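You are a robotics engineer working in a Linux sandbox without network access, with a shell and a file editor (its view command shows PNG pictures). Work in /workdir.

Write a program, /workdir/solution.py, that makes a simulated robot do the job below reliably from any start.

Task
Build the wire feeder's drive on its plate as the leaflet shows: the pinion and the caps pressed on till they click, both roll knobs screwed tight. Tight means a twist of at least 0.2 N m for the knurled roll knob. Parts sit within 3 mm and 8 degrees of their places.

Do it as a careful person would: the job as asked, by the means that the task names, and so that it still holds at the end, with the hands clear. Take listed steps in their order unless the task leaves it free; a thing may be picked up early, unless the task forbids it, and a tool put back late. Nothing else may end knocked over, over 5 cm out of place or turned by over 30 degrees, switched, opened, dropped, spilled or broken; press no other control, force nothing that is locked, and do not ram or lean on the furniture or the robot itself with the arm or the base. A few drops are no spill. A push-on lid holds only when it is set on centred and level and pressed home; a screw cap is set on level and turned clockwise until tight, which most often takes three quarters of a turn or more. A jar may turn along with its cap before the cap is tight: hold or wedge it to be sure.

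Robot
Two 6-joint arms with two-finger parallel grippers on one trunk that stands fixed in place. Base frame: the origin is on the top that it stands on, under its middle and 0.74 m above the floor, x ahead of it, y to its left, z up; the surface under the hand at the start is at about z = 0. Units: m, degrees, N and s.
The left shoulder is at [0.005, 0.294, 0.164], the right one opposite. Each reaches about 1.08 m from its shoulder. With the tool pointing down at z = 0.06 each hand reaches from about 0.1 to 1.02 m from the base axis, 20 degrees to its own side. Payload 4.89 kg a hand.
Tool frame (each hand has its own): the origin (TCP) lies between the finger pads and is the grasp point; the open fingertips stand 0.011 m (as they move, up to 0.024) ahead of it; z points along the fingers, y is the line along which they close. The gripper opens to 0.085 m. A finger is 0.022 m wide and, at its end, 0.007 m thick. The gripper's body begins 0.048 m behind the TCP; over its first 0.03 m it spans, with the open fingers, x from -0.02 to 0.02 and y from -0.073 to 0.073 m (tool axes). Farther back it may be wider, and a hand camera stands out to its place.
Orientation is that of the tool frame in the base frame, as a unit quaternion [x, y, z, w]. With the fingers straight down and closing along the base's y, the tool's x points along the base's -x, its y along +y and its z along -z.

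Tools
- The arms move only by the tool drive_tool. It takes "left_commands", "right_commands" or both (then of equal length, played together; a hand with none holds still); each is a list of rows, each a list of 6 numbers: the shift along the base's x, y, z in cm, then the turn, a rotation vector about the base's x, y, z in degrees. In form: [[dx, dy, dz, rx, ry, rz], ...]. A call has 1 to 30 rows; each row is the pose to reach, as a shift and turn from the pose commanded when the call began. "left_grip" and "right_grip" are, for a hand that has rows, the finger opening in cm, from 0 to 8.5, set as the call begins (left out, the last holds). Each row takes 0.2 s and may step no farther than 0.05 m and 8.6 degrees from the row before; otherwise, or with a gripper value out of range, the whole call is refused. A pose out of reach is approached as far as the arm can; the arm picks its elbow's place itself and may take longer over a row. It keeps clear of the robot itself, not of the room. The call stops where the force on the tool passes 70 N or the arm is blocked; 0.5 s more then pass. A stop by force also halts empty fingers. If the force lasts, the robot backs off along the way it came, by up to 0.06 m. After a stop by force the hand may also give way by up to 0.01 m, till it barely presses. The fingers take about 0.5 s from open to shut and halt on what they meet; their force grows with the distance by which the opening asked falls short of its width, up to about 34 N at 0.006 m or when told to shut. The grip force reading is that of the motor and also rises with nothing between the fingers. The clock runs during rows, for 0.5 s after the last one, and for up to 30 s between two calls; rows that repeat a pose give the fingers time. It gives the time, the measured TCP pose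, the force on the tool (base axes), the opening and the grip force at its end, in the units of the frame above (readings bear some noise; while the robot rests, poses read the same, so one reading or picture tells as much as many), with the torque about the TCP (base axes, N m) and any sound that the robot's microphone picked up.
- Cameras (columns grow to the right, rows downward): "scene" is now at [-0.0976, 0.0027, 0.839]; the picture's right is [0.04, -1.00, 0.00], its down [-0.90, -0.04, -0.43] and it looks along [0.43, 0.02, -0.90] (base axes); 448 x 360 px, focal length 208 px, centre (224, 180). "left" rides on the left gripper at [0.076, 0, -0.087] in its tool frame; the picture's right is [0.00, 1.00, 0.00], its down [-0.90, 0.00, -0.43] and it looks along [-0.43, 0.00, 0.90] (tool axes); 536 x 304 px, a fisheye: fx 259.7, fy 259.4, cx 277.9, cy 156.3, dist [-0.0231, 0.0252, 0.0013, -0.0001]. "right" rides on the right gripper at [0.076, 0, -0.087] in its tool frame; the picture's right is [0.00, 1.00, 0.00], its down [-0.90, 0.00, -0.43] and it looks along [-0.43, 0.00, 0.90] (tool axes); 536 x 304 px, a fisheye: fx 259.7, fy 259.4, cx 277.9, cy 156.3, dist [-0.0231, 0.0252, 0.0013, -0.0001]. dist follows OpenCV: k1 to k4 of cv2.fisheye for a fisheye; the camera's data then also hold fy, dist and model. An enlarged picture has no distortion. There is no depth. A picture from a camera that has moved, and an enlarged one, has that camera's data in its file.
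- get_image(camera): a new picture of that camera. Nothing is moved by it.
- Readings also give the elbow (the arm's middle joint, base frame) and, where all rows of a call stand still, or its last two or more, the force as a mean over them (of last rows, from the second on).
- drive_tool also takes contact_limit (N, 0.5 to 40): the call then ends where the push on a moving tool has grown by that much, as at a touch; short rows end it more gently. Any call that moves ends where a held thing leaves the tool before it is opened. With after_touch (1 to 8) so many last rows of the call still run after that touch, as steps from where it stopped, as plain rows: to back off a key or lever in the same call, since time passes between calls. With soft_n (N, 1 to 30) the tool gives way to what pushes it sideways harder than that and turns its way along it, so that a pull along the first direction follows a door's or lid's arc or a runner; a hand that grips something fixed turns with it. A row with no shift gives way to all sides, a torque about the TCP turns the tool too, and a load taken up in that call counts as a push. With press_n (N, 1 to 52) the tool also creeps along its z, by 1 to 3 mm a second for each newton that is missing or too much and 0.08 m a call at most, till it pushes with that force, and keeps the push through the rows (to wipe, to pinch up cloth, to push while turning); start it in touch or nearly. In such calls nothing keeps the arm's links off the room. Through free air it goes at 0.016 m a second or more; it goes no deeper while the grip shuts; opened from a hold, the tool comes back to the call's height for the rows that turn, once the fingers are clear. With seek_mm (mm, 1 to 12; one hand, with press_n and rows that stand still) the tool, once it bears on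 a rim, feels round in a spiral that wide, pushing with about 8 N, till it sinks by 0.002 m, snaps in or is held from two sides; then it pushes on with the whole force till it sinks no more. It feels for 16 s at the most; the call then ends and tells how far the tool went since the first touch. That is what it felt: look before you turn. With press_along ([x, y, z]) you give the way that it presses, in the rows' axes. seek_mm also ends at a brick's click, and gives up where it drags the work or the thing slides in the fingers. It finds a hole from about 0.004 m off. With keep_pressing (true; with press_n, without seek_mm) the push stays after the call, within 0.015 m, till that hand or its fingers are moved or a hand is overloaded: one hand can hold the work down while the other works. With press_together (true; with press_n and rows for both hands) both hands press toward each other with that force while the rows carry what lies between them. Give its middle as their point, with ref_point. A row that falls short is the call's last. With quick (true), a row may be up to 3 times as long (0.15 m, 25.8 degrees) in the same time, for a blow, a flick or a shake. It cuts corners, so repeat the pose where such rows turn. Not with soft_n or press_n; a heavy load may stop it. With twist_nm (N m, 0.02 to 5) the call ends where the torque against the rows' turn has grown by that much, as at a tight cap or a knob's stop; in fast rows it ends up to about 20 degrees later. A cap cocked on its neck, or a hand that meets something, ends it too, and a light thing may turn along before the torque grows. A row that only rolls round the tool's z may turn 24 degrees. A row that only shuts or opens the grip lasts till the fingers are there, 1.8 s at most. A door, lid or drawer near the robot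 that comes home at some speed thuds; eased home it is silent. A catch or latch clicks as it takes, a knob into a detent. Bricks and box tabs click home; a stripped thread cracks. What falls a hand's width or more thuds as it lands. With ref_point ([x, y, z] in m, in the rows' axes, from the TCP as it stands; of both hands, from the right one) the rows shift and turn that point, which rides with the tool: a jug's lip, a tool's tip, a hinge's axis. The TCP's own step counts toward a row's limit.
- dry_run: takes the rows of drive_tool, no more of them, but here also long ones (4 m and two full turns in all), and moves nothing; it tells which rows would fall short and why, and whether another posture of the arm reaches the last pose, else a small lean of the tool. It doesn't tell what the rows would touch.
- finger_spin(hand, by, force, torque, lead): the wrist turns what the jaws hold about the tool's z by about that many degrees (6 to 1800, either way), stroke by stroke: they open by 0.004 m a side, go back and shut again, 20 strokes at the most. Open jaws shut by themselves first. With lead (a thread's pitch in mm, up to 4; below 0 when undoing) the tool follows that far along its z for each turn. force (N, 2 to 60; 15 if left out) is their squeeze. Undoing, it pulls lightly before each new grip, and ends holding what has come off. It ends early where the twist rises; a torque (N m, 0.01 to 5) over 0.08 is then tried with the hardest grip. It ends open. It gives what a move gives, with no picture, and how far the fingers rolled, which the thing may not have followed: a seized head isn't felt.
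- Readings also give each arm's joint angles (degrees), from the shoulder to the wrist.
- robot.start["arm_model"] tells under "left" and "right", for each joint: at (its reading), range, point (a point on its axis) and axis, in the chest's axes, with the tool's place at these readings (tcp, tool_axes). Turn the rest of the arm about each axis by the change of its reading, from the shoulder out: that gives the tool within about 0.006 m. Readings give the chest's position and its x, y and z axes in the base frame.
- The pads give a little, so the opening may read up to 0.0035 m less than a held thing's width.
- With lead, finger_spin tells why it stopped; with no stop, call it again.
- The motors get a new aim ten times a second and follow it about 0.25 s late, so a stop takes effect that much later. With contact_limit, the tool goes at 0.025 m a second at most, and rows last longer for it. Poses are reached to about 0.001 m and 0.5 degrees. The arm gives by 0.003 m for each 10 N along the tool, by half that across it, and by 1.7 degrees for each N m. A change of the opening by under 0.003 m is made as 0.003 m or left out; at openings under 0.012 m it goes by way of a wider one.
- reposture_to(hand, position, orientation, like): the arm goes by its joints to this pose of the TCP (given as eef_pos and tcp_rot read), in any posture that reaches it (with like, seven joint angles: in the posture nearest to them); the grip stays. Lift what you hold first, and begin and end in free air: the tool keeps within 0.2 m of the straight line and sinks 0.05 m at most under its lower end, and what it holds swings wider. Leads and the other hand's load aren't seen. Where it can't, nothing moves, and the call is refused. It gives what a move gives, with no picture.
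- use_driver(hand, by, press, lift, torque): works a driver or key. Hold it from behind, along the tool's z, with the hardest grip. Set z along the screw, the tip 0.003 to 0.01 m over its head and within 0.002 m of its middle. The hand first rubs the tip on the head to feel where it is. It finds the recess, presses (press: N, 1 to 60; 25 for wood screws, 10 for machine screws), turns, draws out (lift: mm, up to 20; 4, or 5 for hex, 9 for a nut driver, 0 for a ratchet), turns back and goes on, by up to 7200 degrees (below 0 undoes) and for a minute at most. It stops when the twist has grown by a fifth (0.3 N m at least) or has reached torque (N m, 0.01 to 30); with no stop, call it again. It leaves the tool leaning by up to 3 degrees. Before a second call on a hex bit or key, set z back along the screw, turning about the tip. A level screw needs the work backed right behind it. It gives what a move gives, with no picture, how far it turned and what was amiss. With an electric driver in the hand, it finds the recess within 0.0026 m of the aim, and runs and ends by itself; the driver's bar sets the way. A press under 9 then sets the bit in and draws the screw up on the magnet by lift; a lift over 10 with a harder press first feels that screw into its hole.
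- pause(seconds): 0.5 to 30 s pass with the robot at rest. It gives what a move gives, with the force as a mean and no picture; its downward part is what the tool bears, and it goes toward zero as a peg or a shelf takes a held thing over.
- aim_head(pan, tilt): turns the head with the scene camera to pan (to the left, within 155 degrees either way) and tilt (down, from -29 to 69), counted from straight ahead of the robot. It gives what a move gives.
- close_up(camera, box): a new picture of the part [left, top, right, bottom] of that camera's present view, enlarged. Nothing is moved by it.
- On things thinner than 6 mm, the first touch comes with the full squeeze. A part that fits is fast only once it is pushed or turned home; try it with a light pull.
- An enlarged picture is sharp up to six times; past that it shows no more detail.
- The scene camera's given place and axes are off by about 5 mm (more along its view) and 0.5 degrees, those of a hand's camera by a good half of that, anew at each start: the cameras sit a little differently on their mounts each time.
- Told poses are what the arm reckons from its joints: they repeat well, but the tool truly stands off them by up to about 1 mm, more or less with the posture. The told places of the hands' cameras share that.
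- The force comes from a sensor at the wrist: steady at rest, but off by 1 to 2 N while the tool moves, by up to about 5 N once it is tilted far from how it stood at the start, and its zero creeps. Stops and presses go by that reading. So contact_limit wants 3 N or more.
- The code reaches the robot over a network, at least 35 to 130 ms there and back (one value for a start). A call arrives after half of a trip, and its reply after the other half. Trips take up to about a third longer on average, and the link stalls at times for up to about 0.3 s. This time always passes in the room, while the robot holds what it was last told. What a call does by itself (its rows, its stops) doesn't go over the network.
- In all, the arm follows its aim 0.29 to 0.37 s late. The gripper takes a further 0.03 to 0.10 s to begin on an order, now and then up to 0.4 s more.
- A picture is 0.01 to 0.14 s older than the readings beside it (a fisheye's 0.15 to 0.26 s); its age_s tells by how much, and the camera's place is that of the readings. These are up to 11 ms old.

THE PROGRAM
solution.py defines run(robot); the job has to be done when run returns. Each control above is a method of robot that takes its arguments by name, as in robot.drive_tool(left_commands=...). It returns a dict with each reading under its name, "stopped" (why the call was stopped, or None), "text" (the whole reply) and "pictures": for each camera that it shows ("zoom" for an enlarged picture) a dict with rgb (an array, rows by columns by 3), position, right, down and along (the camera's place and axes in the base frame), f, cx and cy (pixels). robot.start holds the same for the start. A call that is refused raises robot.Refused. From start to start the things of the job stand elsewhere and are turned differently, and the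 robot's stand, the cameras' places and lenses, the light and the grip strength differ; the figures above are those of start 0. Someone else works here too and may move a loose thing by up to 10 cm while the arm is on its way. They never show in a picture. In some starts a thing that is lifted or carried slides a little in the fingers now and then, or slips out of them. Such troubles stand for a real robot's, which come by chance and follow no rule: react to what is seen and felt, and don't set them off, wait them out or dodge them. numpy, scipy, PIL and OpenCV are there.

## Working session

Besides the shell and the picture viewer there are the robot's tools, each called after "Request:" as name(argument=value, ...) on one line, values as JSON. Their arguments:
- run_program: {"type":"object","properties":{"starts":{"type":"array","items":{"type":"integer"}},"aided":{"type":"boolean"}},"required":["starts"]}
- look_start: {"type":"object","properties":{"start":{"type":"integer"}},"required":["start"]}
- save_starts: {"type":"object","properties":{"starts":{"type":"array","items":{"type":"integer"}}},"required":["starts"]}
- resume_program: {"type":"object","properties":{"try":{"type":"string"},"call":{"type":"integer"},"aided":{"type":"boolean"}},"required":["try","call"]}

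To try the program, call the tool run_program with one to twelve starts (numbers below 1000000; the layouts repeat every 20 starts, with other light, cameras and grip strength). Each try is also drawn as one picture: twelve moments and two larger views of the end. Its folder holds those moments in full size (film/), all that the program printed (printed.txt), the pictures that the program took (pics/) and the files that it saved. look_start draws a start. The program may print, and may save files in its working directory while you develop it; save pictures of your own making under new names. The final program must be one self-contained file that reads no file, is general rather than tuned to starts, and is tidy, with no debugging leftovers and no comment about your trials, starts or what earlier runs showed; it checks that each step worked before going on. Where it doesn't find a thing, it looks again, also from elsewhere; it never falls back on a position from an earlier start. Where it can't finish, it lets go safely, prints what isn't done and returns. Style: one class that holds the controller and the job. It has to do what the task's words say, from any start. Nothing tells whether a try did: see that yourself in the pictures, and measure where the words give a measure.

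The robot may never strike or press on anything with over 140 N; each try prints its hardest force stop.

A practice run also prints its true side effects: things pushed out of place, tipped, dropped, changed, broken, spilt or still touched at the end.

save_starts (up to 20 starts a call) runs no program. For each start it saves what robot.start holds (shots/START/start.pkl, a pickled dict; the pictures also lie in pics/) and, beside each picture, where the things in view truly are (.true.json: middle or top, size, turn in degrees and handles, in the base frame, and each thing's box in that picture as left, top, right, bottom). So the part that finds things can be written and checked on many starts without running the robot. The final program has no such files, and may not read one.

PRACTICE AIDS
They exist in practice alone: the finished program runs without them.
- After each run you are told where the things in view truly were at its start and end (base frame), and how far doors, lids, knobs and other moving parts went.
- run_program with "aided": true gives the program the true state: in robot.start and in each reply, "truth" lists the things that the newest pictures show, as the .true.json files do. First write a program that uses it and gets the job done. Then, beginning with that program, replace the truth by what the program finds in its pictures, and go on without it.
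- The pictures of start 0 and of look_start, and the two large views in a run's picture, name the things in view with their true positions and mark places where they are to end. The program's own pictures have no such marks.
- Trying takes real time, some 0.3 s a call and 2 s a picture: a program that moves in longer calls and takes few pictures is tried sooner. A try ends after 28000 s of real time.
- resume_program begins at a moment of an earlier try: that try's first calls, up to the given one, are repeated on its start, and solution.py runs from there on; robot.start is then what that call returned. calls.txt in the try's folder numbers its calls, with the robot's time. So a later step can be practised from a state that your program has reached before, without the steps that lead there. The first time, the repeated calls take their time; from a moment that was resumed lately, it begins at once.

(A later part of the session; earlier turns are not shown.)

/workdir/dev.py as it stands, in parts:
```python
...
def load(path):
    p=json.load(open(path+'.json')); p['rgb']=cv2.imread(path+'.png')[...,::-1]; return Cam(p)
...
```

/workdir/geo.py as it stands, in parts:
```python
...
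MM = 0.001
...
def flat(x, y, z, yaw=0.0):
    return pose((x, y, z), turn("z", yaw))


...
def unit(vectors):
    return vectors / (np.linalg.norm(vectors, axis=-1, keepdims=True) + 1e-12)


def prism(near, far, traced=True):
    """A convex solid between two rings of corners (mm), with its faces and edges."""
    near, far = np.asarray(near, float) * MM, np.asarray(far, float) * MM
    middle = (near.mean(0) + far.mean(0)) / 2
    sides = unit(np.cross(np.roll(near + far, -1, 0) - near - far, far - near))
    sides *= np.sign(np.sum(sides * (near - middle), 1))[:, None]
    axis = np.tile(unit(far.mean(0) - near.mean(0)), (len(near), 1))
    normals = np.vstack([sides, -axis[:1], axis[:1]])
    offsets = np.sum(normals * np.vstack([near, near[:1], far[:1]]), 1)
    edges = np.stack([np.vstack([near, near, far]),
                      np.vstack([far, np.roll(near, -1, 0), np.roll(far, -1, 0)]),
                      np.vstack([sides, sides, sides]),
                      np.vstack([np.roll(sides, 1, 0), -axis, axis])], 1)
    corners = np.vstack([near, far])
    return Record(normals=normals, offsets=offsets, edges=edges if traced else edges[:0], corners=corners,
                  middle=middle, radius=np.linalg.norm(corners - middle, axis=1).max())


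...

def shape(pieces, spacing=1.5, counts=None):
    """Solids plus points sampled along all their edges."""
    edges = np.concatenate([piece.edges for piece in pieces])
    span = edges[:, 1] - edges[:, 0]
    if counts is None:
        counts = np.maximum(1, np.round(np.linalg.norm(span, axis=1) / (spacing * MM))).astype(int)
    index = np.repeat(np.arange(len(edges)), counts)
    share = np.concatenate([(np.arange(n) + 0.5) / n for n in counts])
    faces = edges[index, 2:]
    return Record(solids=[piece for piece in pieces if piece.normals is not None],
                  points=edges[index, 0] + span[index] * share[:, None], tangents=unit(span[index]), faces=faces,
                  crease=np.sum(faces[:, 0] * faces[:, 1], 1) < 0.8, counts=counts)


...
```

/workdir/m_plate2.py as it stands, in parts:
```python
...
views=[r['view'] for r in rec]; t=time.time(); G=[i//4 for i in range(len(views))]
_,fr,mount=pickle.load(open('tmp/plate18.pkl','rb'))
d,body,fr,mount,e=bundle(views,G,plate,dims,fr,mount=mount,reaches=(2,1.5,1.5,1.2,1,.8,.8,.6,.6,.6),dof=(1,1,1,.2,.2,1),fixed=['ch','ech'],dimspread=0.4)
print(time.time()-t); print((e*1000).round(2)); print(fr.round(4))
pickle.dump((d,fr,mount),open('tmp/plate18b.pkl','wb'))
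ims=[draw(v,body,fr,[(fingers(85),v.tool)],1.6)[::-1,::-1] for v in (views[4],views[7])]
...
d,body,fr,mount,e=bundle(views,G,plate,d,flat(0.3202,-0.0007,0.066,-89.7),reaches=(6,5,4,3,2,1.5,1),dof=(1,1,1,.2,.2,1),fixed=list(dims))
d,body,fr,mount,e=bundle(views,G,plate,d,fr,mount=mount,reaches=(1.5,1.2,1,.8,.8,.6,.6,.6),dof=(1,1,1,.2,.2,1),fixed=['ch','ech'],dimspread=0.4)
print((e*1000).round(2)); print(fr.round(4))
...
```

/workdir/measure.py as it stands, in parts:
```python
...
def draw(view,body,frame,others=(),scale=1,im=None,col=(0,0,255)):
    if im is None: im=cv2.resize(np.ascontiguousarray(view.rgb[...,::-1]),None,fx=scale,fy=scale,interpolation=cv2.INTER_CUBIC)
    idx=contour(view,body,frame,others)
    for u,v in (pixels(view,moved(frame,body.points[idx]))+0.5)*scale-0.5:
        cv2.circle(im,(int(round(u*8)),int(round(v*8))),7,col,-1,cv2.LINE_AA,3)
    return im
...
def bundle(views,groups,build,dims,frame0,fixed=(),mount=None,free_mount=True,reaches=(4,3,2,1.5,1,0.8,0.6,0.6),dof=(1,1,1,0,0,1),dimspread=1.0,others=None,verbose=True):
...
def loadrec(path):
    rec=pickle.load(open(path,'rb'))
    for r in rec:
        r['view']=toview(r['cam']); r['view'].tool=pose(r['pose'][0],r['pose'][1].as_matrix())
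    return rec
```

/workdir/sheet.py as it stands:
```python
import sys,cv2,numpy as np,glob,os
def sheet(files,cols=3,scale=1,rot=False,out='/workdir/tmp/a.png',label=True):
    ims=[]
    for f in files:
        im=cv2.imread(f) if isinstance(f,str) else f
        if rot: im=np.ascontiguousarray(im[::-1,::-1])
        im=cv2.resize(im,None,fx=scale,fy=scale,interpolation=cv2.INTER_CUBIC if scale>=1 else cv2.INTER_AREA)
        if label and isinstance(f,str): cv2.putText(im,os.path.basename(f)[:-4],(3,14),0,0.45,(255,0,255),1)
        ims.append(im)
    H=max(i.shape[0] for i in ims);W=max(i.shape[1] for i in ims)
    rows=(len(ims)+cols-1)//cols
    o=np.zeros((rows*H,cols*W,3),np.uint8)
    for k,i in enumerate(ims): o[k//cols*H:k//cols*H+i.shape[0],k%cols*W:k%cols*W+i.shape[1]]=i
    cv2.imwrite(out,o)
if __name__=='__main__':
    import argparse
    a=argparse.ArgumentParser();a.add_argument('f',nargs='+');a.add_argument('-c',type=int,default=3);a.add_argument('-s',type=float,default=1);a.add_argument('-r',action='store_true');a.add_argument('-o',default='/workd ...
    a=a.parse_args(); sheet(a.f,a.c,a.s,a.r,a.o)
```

View /workdir/tmp/a.png

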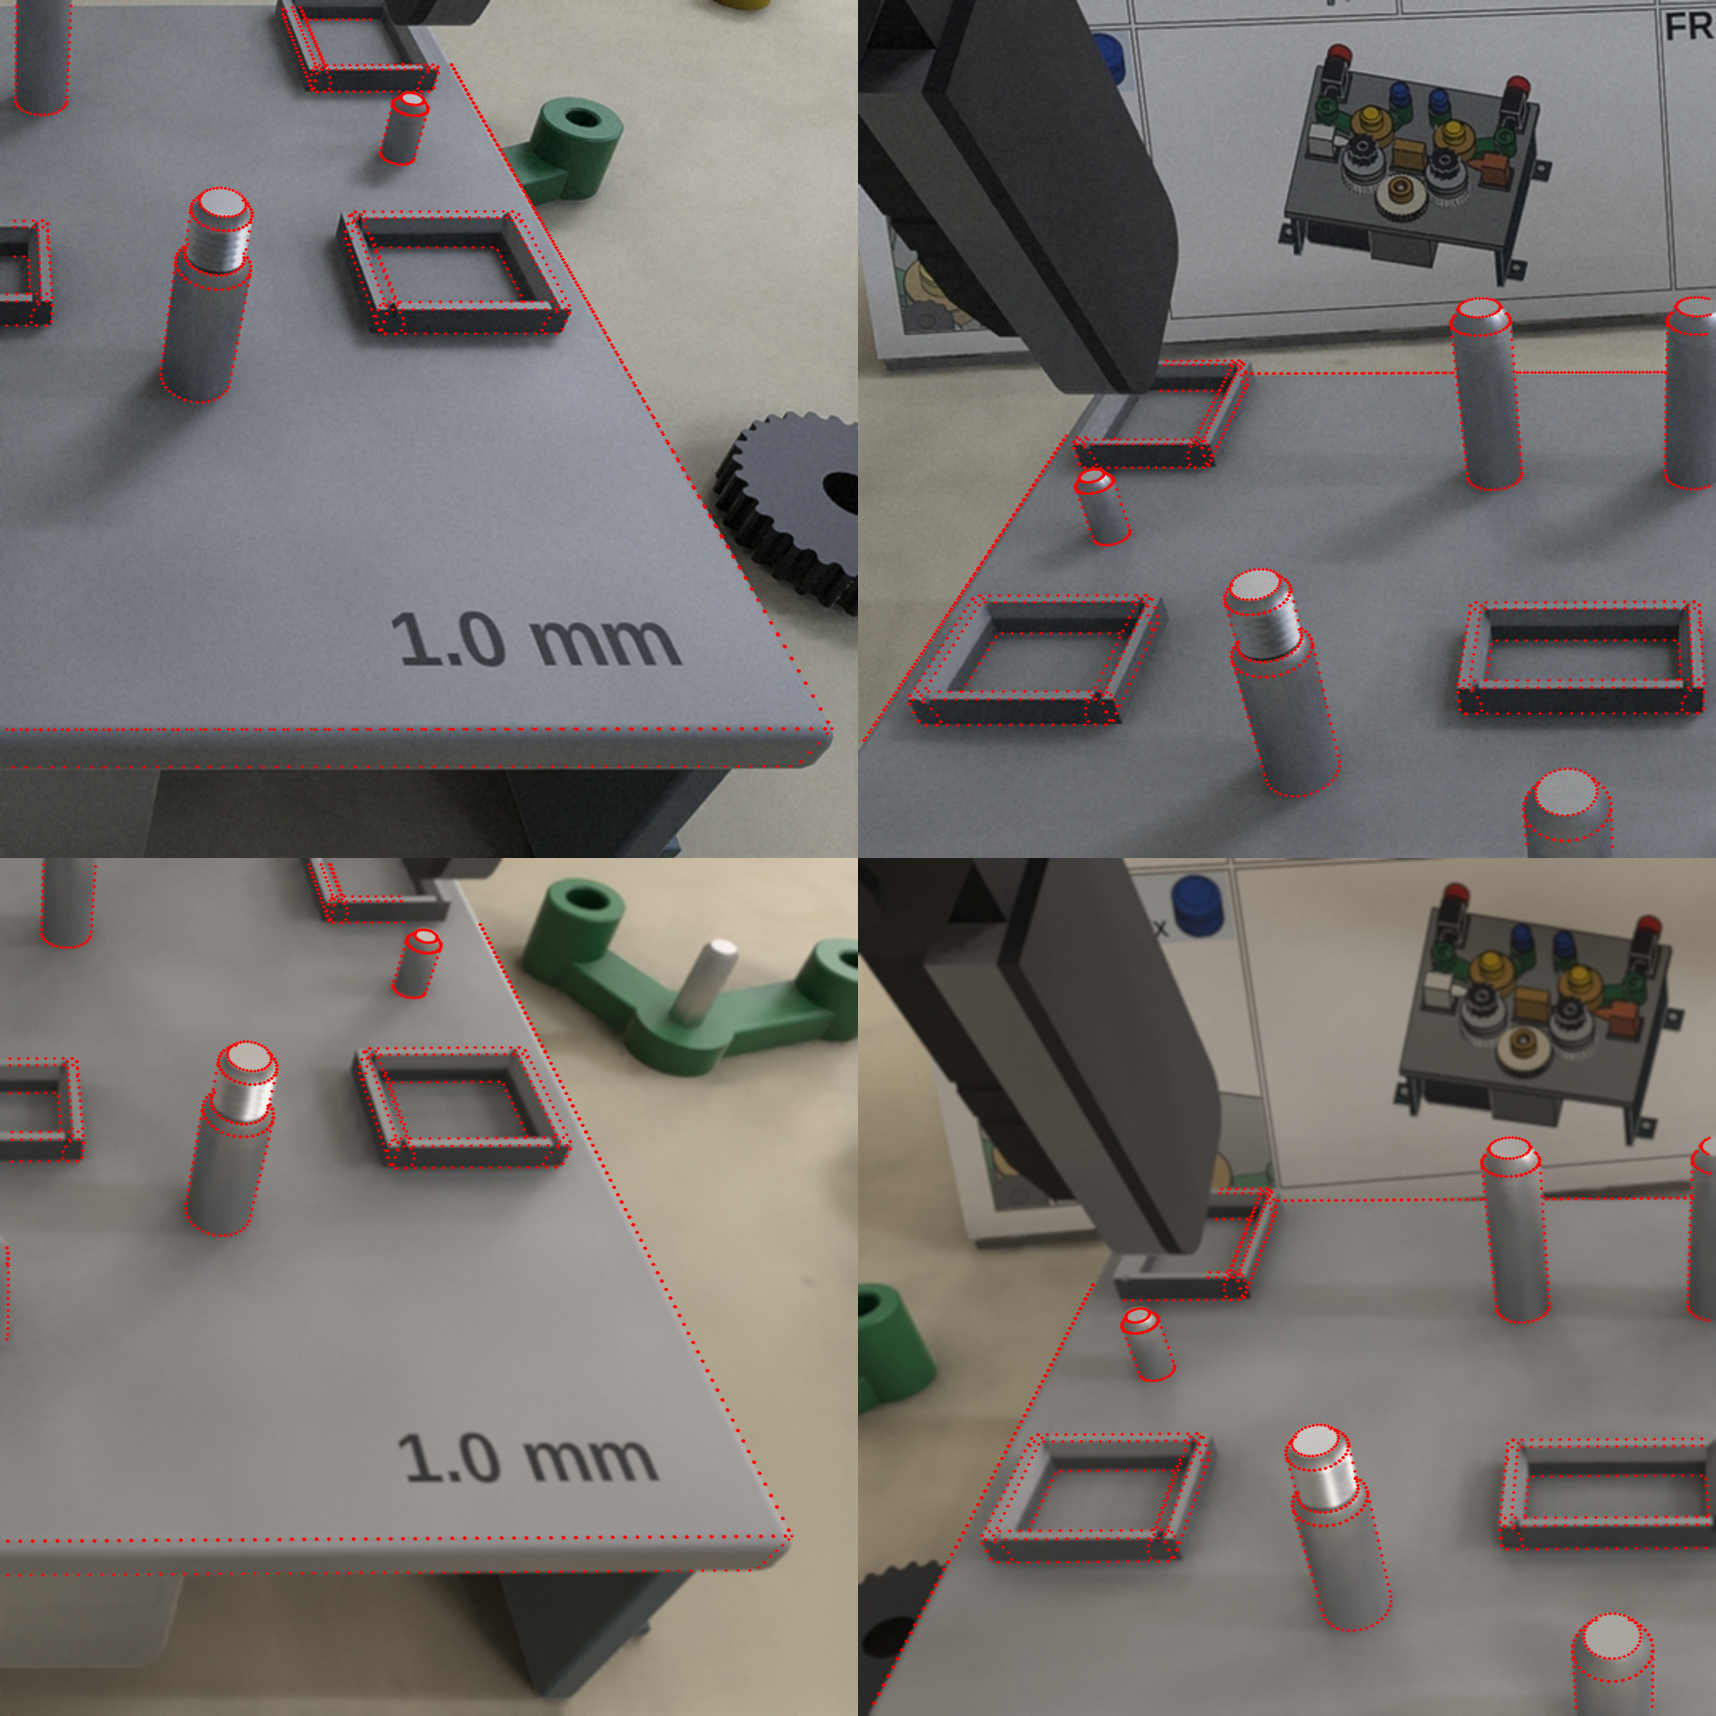

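```bash
cd /workdir; rm tmp/a.png; python3 - <<'E'
s=open('geo.py').read()
a=s.index('def prism('); b=s.index('def shape(')
s=s[:a]+'''def loft(*rings):
    """A convex solid through parallel rings of corners (mm), with its faces and edges."""
    rings = np.array(rings, float) * MM
    corners, ahead = rings.reshape(-1, 3), np.roll(rings, -1, 1)
    middle = corners.mean(0)
    sides = unit(np.cross((ahead - rings)[1:], np.diff(rings, axis=0)))
    sides *= np.sign(np.sum(sides * (rings[:-1] - middle), 2, keepdims=True))
    cap = np.broadcast_to(unit(rings[-1].mean(0) - rings[0].mean(0)), rings[:1].shape)
    bands = np.concatenate([-cap, sides, cap])
    edges = np.concatenate([np.stack([rings[:-1], rings[1:], sides, np.roll(sides, 1, 1)], 2),
                            np.stack([rings, ahead, bands[:-1], bands[1:]], 2)]).reshape(-1, 4, 3)
    normals = np.vstack([sides.reshape(-1, 3), -cap[0, 0], cap[0, 0]])
    return [Record(edges=edges, normals=normals, offsets=(corners @ normals.T).max(0), corners=corners,
                   middle=middle, radius=np.linalg.norm(corners - middle, axis=1).max())]


def ring(centre, radius, axis=2, count=36):
    angles = np.arange(count) * 2 * np.pi / count
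    circle = np.stack([np.cos(angles), np.sin(angles), 0 * angles], 1) * radius
    return np.roll(circle, axis + 1, 1) + centre


def post(x, y, *profile):
    """An upright solid of revolution through (height, radius) pairs."""
    return loft(*[ring((x, y, z), radius, count=36 if profile[0][1] > 7 else 20) for z, radius in profile])


def rod(axis, height, *profile):
    """A lying solid of revolution along x or y through (place, radius) pairs."""
    return loft(*[ring(np.eye(3)[axis] * place + (0, 0, height), radius, axis, 20) for place, radius in profile])


def rectangle(x0, x1, y0, y1, z, inset=0.0):
    return [(x0 + inset, y0 + inset, z), (x1 - inset, y0 + inset, z), (x1 - inset, y1 - inset, z),
            (x0 + inset, y1 - inset, z)]


def block(x0, x1, y0, y1, z0, z1):
    return loft(rectangle(x0, x1, y0, y1, z0), rectangle(x0, x1, y0, y1, z1))


def bore(x, y, z, radius):
    """The rim of a hole in a top face: edges without a solid."""
    rim = ring((x, y, z), radius, count=24) * MM
    up = np.broadcast_to((0, 0, 1.0), rim.shape)
    return [Record(edges=np.stack([rim, np.roll(rim, -1, 0), up, -up], 1), normals=None)]


'''+s[b:]
open('geo.py','w').write(s)
E
cat > m_plate.py <<'E'
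from measure import *
def pocket(x,y,a,b,d):
    o=[]
    for s in (1,-1):
        t,h,c,e=d['wall'],d['xh'],d['xc'],d['xe']; prof=[(0,0),(t,0),(t,h),(c,h),(0,e)]
        o+=loft(*[[(x+s*(a+p),y+k*(b+t),z) for p,z in prof] for k in (-1,1)])
        t,h,c,e=d['wall'],d['wh'],d['wc'],d['we']; prof=[(0,0),(t,0),(t,h),(c,h),(0,e)]
        o+=loft(*[[(x+k*a,y+s*(b+p),z) for p,z in prof] for k in (-1,1)])
    return o
def plate(d):
    b=d['bev'];T=d['T']
    o=loft(*[rectangle(-d['W'],d['W'],-d['D'],d['D'],z,i) for z,i in ((-T,b),(-T+.3*b,.3*b),(-T+b,0),(-b,0),(-.3*b,.3*b),(0,b))])
    o+=post(0,d['py'],(0,d['pr']),(d['ph']-d['ch'],d['pr']),(d['ph'],d['pt']))
    o+=pocket(0,d['cy'],d['ca'],d['cb'],d)
    for s in (1,-1):
        o+=post(s*d['sx'],d['sy'],(0,d['sr']),(d['s0'],d['sr']),(d['s1'],d['s2']))+post(s*d['sx'],d['sy'],(d['s1'],d['s2']),(d['sh']-d['sc'],d['s2']),(d['sh'],d['st']))
        o+=post(s*d['vx'],d['vy'],(0,d['vr']),(d['vh']-d['ch'],d['vr']),(d['vh'],d['vt']))
        o+=post(s*d['ex'],d['ey'],(0,d['er']),(d['eh']-d['ech'],d['er']),(d['eh'],d['et']))
        o+=pocket(s*d['gx'],d['gy'],d['ga'],d['gb'],d)+pocket(s*d['tx'],d['ty'],d['ta'],d['tb'],d)
    return o
dims={'W': 100.2, 'D': 80.2, 'T': 9.8, 'bev': 1.5, 'wall': 3.02, 'wh': 5.03, 'wc': 1.44, 'we': 2.37,'xh':6.3,'xc':2,'xe':2.5, 'py': -49.79, 'pr': 4.95, 'ph': 19.79, 'pt': 3.45, 'cy': -8.25, 'ca': 14.23, 'cb': 6.32, 'sx': 37.59, 'sy': -28.05, 'sr': 4.94,'s0':21.5,'sc':1.5, 's1': 23.19, 's2': 3.87, 'sh': 32.23, 'st': 2.92, 'vx': 17.81, 'vy': 43.17, 'vr': 4.91, 'vh': 32.7, 'vt': 3.43, 'ex': 81.1, 'ey': 25.39, 'er': 2.96, 'eh': 11.97, 'et': 1.91, 'gx': 79.9, 'gy': -8.24, 'ga': 10.3, 'gb': 8.3, 'tx': 81.92, 'ty': 61.06, 'ta': 8.3, 'tb': 12.24,'ch':2.5,'ech':1.7}
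E
sed -i "s/_,fr,mount=pickle.load(open('tmp\/plate18.pkl','rb'))/_,fr,mount=pickle.load(open('tmp\/plate18b.pkl','rb'))/; s/fixed=\['ch','ech'\]/fixed=['bev']/g; s/plate18b.pkl','wb'/plate18c.pkl','wb'/" m_plate2.py
cat >> m_plate2.py <<'E'
sheet([i[150:650,100:850] for i in ims[:2]],2,1.2)
E
python3 m_plate2.py
```

```text
n 28321 median 0.0582952790924407 pose [ 0.31863 -0.00084  0.06675] -89.95 mount [-0.35  0.32  0.51] [ 0.048  0.085 -0.058]
{'W': 100.6, 'D': 80.55, 'T': 9.71, 'wall': 3.02, 'wh': 5.03, 'wc': 1.44, 'we': 2.42, 'xh': 5.12, 'xc': 1.46, 'xe': 2.23, 'py': -49.79, 'pr': 4.93, 'ph': 19.83, 'pt': 3.47, 'cy': -8.34, 'ca': 14.19, 'cb': 6.3, 'sx': 37.51, 'sy': -28.09, 'sr': 4.92, 's0': 21.59, 'sc': 1.69, 's1': 24.08, 's2': 3.98, 'sh': 32.21, 'st': 2.95, 'vx': 17.77, 'vy': 42.95, 'vr': 4.91, 'vh': 32.73, 'vt': 3.45, 'ex': 80.94, 'ey': 25.21, 'er': 2.96, 'eh': 11.97, 'et': 1.93, 'gx': 79.72, 'gy': -8.33, 'ga': 10.45, 'gb': 8.27, 'tx': 81.74, 'ty': 60.77, 'ta': 8.49, 'tb': 12.24, 'ch': 2.3, 'ech': 1.62}
10.840121269226074
[[-0.01 -0.08  0.12  0.25 -0.12  0.16]
 [-0.05  0.05 -0.06 -0.21  0.02  0.19]
 [ 0.07  0.12 -0.1  -0.08 -0.21  0.24]
 [ 0.    0.02  0.05 -0.02  0.16 -0.01]
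 [ 0.03  0.03 -0.11 -0.04 -0.01 -0.14]
 [ 0.06 -0.02  0.07  0.07  0.24 -0.42]
 [ 0.11  0.02 -0.06 -0.01  0.05 -0.08]
 [-0.21 -0.13  0.09  0.04 -0.13  0.06]]
[[ 1.000e-03  1.000e+00  6.000e-04  3.186e-01]
 [-1.000e+00  1.000e-03 -6.000e-04 -8.000e-04]
 [-6.000e-04 -6.000e-04  1.000e+00  6.680e-02]
 [ 0.000e+00  0.000e+00  0.000e+00  1.000e+00]]
n 14871 median 0.10471395278192222 pose [3.181e-01 2.400e-04 6.591e-02] -89.89 mount [ 0.02 -1.69  0.16] [0.124 0.105 0.225]
{}
n 14910 median 0.07430518989338966 pose [3.1811e-01 2.8000e-04 6.6050e-02] -89.86 mount [-0.03  0.09 -0.16] [ 0.011  0.016 -0.038]
{'W': 100.71, 'D': 80.48, 'T': 10.18, 'wall': 3.11, 'wh': 4.96, 'wc': 1.45, 'we': 2.52, 'xh': 5.05, 'xc': 1.44, 'xe': 2.35, 'py': -49.76, 'pr': 4.9, 'ph': 19.78, 'pt': 3.48, 'cy': -8.34, 'ca': 14.15, 'cb': 6.26, 'sx': 37.51, 'sy': -28.09, 'sr': 4.91, 's0': 21.65, 'sc': 1.73, 's1': 24.14, 's2': 4.02, 'sh': 32.22, 'st': 2.95, 'vx': 17.76, 'vy': 42.97, 'vr': 4.89, 'vh': 32.67, 'vt': 3.47, 'ex': 80.96, 'ey': 25.23, 'er': 2.95, 'eh': 11.81, 'et': 1.96, 'gx': 79.79, 'gy': -8.32, 'ga': 10.38, 'gb': 8.22, 'tx': 81.82, 'ty': 60.85, 'ta': 8.41, 'tb': 12.16, 'ch': 2.26, 'ech': 1.61}
[[ 0.16 -0.12  0.43  0.06  0.08 -0.07]
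 [-0.01  0.11 -0.07  0.12  0.06 -0.26]
 [ 0.01  0.01 -0.09 -0.03 -0.13  0.41]
 [-0.16  0.   -0.27 -0.16 -0.   -0.07]]
[[ 2.500e-03  1.000e+00  1.100e-03  3.181e-01]
 [-1.000e+00  2.500e-03  8.000e-04  3.000e-04]
 [ 8.000e-04 -1.100e-03  1.000e+00  6.600e-02]
 [ 0.000e+00  0.000e+00  0.000e+00  1.000e+00]]
```

View /workdir/tmp/a.png

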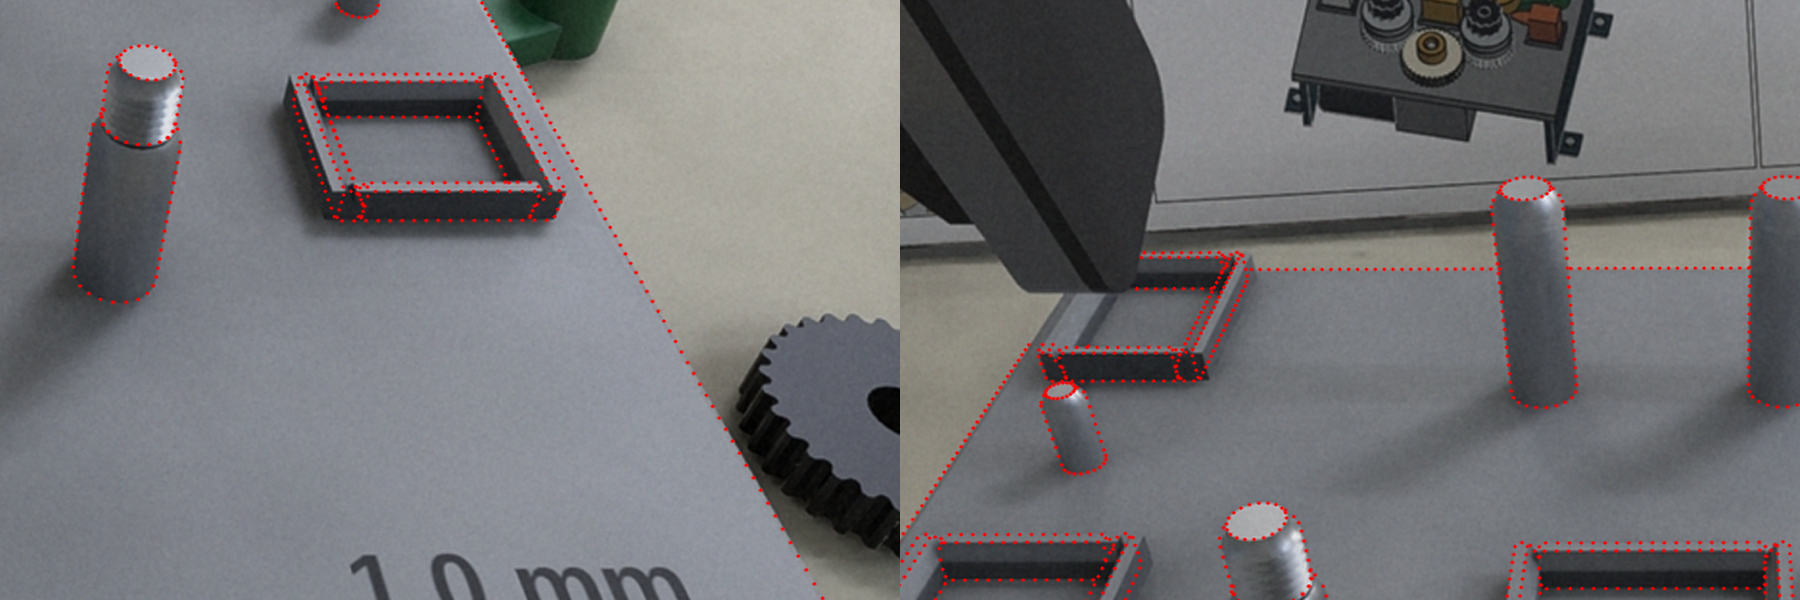

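```bash
cd /workdir; rm tmp/a.png; sed -i "s/'gx': 79.9/'gx': 79.2/; s/'ga': 10.3/'ga': 11.2/; s/'tx': 81.92/'tx': 81.1/; s/'ta': 8.3/'ta': 9.2/; s/'xh':6.3,'xc':2,/'xh':5,'xc':1.5,/; s/'s1': 23.19/'s1': 24/; s/'W': 100.2, 'D': 80.2/'W': 100.6, 'D': 80.5/" m_plate.py; sed -i "s/reaches=(2,1.5,1.5,1.2,1,/reaches=(1,1,1,/; s/(1.5,1.2,1,.8/(1,1,1,.8/" m_plate2.py; python3 m_plate2.py | grep -v '^ *\['; cp tmp/a.png tmp/b.png
cat > m_parts.py <<'E'
from measure import *
import sys
rec=loadrec('runs/009_start18/rec.pkl')
_,pfr,mount=pickle.load(open('tmp/plate18c.pkl','rb'))
Z=pfr[2,3]-0.066
def link(p,q,w,z0,z1):
    p,q=np.array(p,float),np.array(q,float); n=unit(q-p)[::-1]*(1,-1)*w
    return loft(*[[(*a,z) for a in (p+n,q+n,q-n,p-n)] for z in (z0,z1)])
def roll(d): return post(0,0,(0,d['r']-d['b']),(d['b'],d['r']),(d['h']-d['b'],d['r']),(d['h'],d['r']-d['b']))+bore(0,0,d['h'],d['hole'])
def roll0(d): return post(0,0,(d['z0'],d['r']),(d['h'],d['r']))+bore(0,0,d['h'],d['hole'])
def guide(d): return block(-d['a'],d['a'],-d['b'],d['b'],0,d['h'])+rod(0,d['nz'],(d['a'],d['r0']),(d['n1'],d['r0']),(d['n2'],d['r2']))
def arm(d):
    P=(d['px'],d['py']);E=(d['ex'],d['ey'])
    return post(*P,(0,d['pr']),(d['ph'],d['pr']))+bore(*P,d['ph'],d['pb'])+post(*E,(0,d['er']),(d['eh'],d['er']))+bore(*E,d['eh'],d['eb'])+post(0,0,(0,d['cr']),(d['ch'],d['cr']))+post(0,0,(d['ch'],d['ar']),(d['ah']-2.3,d['ar']),(d['ah'],d['at']))+link((0,0),P,d['w'],0,d['lh'])+link((0,0),E,d['w'],0,d['lh'])
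M=dict(
 centre=(lambda d:block(-d['a'],d['a'],-d['b'],d['b'],0,d['h']),dict(a=14,b=6,h=27),(0.181,-0.031,-83)),
 gear=(roll0,dict(r=19,h=10,hole=5.3,z0=0),(0.311,-0.172,0)),
 feed=(roll0,dict(r=19.3,h=14,hole=5.4,z0=0),(0.347,-0.25,0)),
 press=(roll0,dict(r=19,h=14,hole=4.4,z0=0),(0.345,-0.319,0)),
 pinion=(lambda d:post(0,0,(0,d['r']),(d['h'],d['r']))+post(0,0,(d['h'],d['hr']),(d['t'],d['hr']))+bore(0,0,d['t'],d['hole']),dict(r=22.3,h=10,hr=10.5,t=22,hole=5.4),(0.145,0.06,0)),
 outlet=(guide,dict(a=11,b=8,h=26,nz=17,r0=5,n1=15,n2=26,r2=2.2),(0.162,-0.195,113)),
 knob=(lambda d:post(0,0,(0,d['n']),(d['z'],d['n']))+post(0,0,(d['z'],d['r']),(d['h'],d['r']))+bore(0,0,d['h'],d['hole']),dict(r=13,h=18,n=9,z=4,hole=4.3),(0.273,-0.321,0)),
 yellow=(lambda d:post(0,0,(0,d['r']),(d['h'],d['r']),(d['m'],d['r']*0.6),(d['t'],d['r']*0.15)),dict(r=10,h=11.5,m=13.2,t=14),(0.5195,-0.262,0)),
 tens=(lambda d:block(-d['a'],d['a'],-d['b'],d['b'],0,d['h'])+rod(1,d['z'],(d['k0'],d['kr']),(d['k1'],d['kr']))+rod(1,d['z'],(d['b'],d['sr']),(d['k0'],d['sr']))+rod(1,d['z'],(d['p1'],d['pr']),(-d['b'],d['pr'])),dict(a=9,b=12,h=24,z=13,k0=16,k1=30,kr=10.5,sr=3.5,p1=-26,pr=5),(0.4112,-0.4129,-63)),
 arm=(arm,dict(px=-19.7,py=32,ex=43.4,ey=14.3,pr=9.5,ph=24,pb=5.4,er=9.5,eh=20,eb=3.6,cr=11,ch=10,ar=4,ah=33,at=2.7,w=6.5,lh=9.5),(0.405,-0.117,-86)),
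)
ims=[]
for n in sys.argv[1:]:
    build,dims,(x,y,yaw)=M[n]
    views=[r['view'] for r in rec if r['tag']==n]
    if n=='pinion': views=views[:1]
    G=list(range(len(views))); print(n)
    d,body,fr,_,e=bundle(views,G,build,dims,flat(x,y,Z,yaw),mount=mount,free_mount=False,reaches=(6,5,4,3,2),dof=(1,1,0.03,0,0,1),fixed=list(dims),verbose=False)
    d,body,fr,_,e=bundle(views,G,build,dims,fr,mount=mount,free_mount=False,reaches=(2,2,2,2,1.5,1.2,1,.8,.6),dof=(1,1,0.03,0,0,1),dimspread=1)
    ims+=[draw(v,body,fr)[::-1,::-1] for v in views[:3]]
sheet(ims,6,0.6)
E
python3 m_parts.py centre gear feed press pinion outlet knob yellow tens arm
```

```text
n 28349 median 0.05486083086660368 pose [ 0.3186  -0.00084  0.06675] -89.94 mount [-0.37  0.29  0.21] [ 0.044  0.092 -0.065]
{'W': 100.75, 'D': 80.67, 'T': 9.71, 'wall': 3.03, 'wh': 5.03, 'wc': 1.45, 'we': 2.45, 'xh': 5.07, 'xc': 1.44, 'xe': 2.43, 'py': -49.87, 'pr': 4.94, 'ph': 19.85, 'pt': 3.48, 'cy': -8.35, 'ca': 14.22, 'cb': 6.31, 'sx': 37.56, 'sy': -28.13, 'sr': 4.93, 's0': 21.61, 'sc': 1.74, 's1': 24.17, 's2': 4.01, 'sh': 32.25, 'st': 2.95, 'vx': 17.8, 'vy': 43.03, 'vr': 4.92, 'vh': 32.76, 'vt': 3.45, 'ex': 81.06, 'ey': 25.26, 'er': 2.96, 'eh': 11.97, 'et': 1.93, 'gx': 79.07, 'gy': -8.34, 'ga': 11.25, 'gb': 8.28, 'tx': 81.09, 'ty': 60.87, 'ta': 9.3, 'tb': 12.25, 'ch': 2.3, 'ech': 1.62}
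8.350822687149048
n 15166 median 0.09668090940160866 pose [3.1809e-01 2.5000e-04 6.5890e-02] -89.87 mount [-0.02 -1.74 -0.12] [0.113 0.117 0.211]
{}
n 15183 median 0.07245380974475744 pose [3.181e-01 2.800e-04 6.602e-02] -89.87 mount [ 0.01  0.07 -0.18] [ 0.01   0.002 -0.009]
{'W': 100.87, 'D': 80.61, 'T': 10.22, 'wall': 3.12, 'wh': 4.95, 'wc': 1.46, 'we': 2.5, 'xh': 5.0, 'xc': 1.42, 'xe': 2.51, 'py': -49.85, 'pr': 4.91, 'ph': 19.8, 'pt': 3.49, 'cy': -8.36, 'ca': 14.18, 'cb': 6.26, 'sx': 37.57, 'sy': -28.14, 'sr': 4.92, 's0': 21.67, 'sc': 1.77, 's1': 24.17, 's2': 4.03, 'sh': 32.26, 'st': 2.96, 'vx': 17.8, 'vy': 43.04, 'vr': 4.9, 'vh': 32.7, 'vt': 3.48, 'ex': 81.09, 'ey': 25.26, 'er': 2.96, 'eh': 11.82, 'et': 1.96, 'gx': 79.12, 'gy': -8.34, 'ga': 11.22, 'gb': 8.23, 'tx': 81.13, 'ty': 60.93, 'ta': 9.26, 'tb': 12.18, 'ch': 2.27, 'ech': 1.62}
centre
n 368 median 0.05918749400516162 pose [ 0.18115 -0.03126  0.00055] -82.68 mount [-0.  0.  0.] [-0. -0.  0.]
{'a': 13.43, 'b': 5.79, 'h': 26.59}
gear
n 418 median 0.05394797261998658 pose [ 0.31099 -0.17275  0.00083] 0.38 mount [-0. -0.  0.] [ 0. -0. -0.]
{'r': 20.31, 'h': 10.07, 'hole': 5.26, 'z0': 0.22}
feed
n 432 median 0.03020923173476901 pose [ 0.34725 -0.25084  0.00056] 1.15 mount [-0. -0. -0.] [ 0. -0. -0.]
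{'r': 19.19, 'h': 13.49, 'hole': 5.26, 'z0': 0.8}
press
n 432 median 0.031814217151498216 pose [ 0.34523 -0.31941  0.0005 ] 0.66 mount [-0. -0. -0.] [ 0. -0.  0.]
{'r': 18.96, 'h': 13.53, 'hole': 4.26, 'z0': 0.27}
pinion
n 243 median 0.026885180375293943 pose [0.14471 0.05947 0.00079] -7.11 mount [-0. -0.  0.] [0. 0. 0.]
{'r': 22.44, 'h': 10.32, 'hr': 10.83, 't': 21.61, 'hole': 5.3}
outlet
n 127 median 0.06536477919768935 pose [ 0.16388 -0.19608  0.00074] 106.18 mount [ 0.  0. -0.] [-0.  0.  0.]
{'a': 10.91, 'b': 8.0, 'h': 26.0, 'nz': 16.98, 'r0': 5.23, 'n1': 15.01, 'n2': 25.92, 'r2': 2.16}
knob
n 306 median 0.06331267766524896 pose [ 0.27332 -0.31806  0.00082] -3.66 mount [-0. -0. -0.] [ 0. -0. -0.]
{'r': 13.57, 'h': 17.51, 'n': 8.58, 'z': 4.57, 'hole': 4.25}
yellow
n 203 median 0.03853956544287559 pose [ 0.52102 -0.25784  0.00086] -7.2 mount [ 0. -0.  0.] [0. 0. 0.]
{'r': 9.84, 'h': 11.83, 'm': 13.2, 't': 14.0}
tens
n 465 median 0.08097330302110856 pose [ 0.41044 -0.41337  0.00061] -63.52 mount [ 0.  0. -0.] [-0.  0.  0.]
{'a': 8.38, 'b': 11.73, 'h': 23.72, 'z': 12.65, 'k0': 16.53, 'k1': 29.88, 'kr': 10.0, 'sr': 3.63, 'p1': -26.27, 'pr': 4.6}
arm
n 1581 median 0.05041514520963629 pose [ 0.40543 -0.11849  0.0009 ] -86.54 mount [-0. -0. -0.] [ 0. -0. -0.]
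{'px': -19.89, 'py': 31.61, 'ex': 43.54, 'ey': 13.99, 'pr': 9.88, 'ph': 23.19, 'pb': 5.26, 'er': 9.85, 'eh': 19.17, 'eb': 3.86, 'cr': 11.37, 'ch': 9.93, 'ar': 4.01, 'ah': 32.75, 'at': 2.76, 'w': 7.35, 'lh': 8.92}
```

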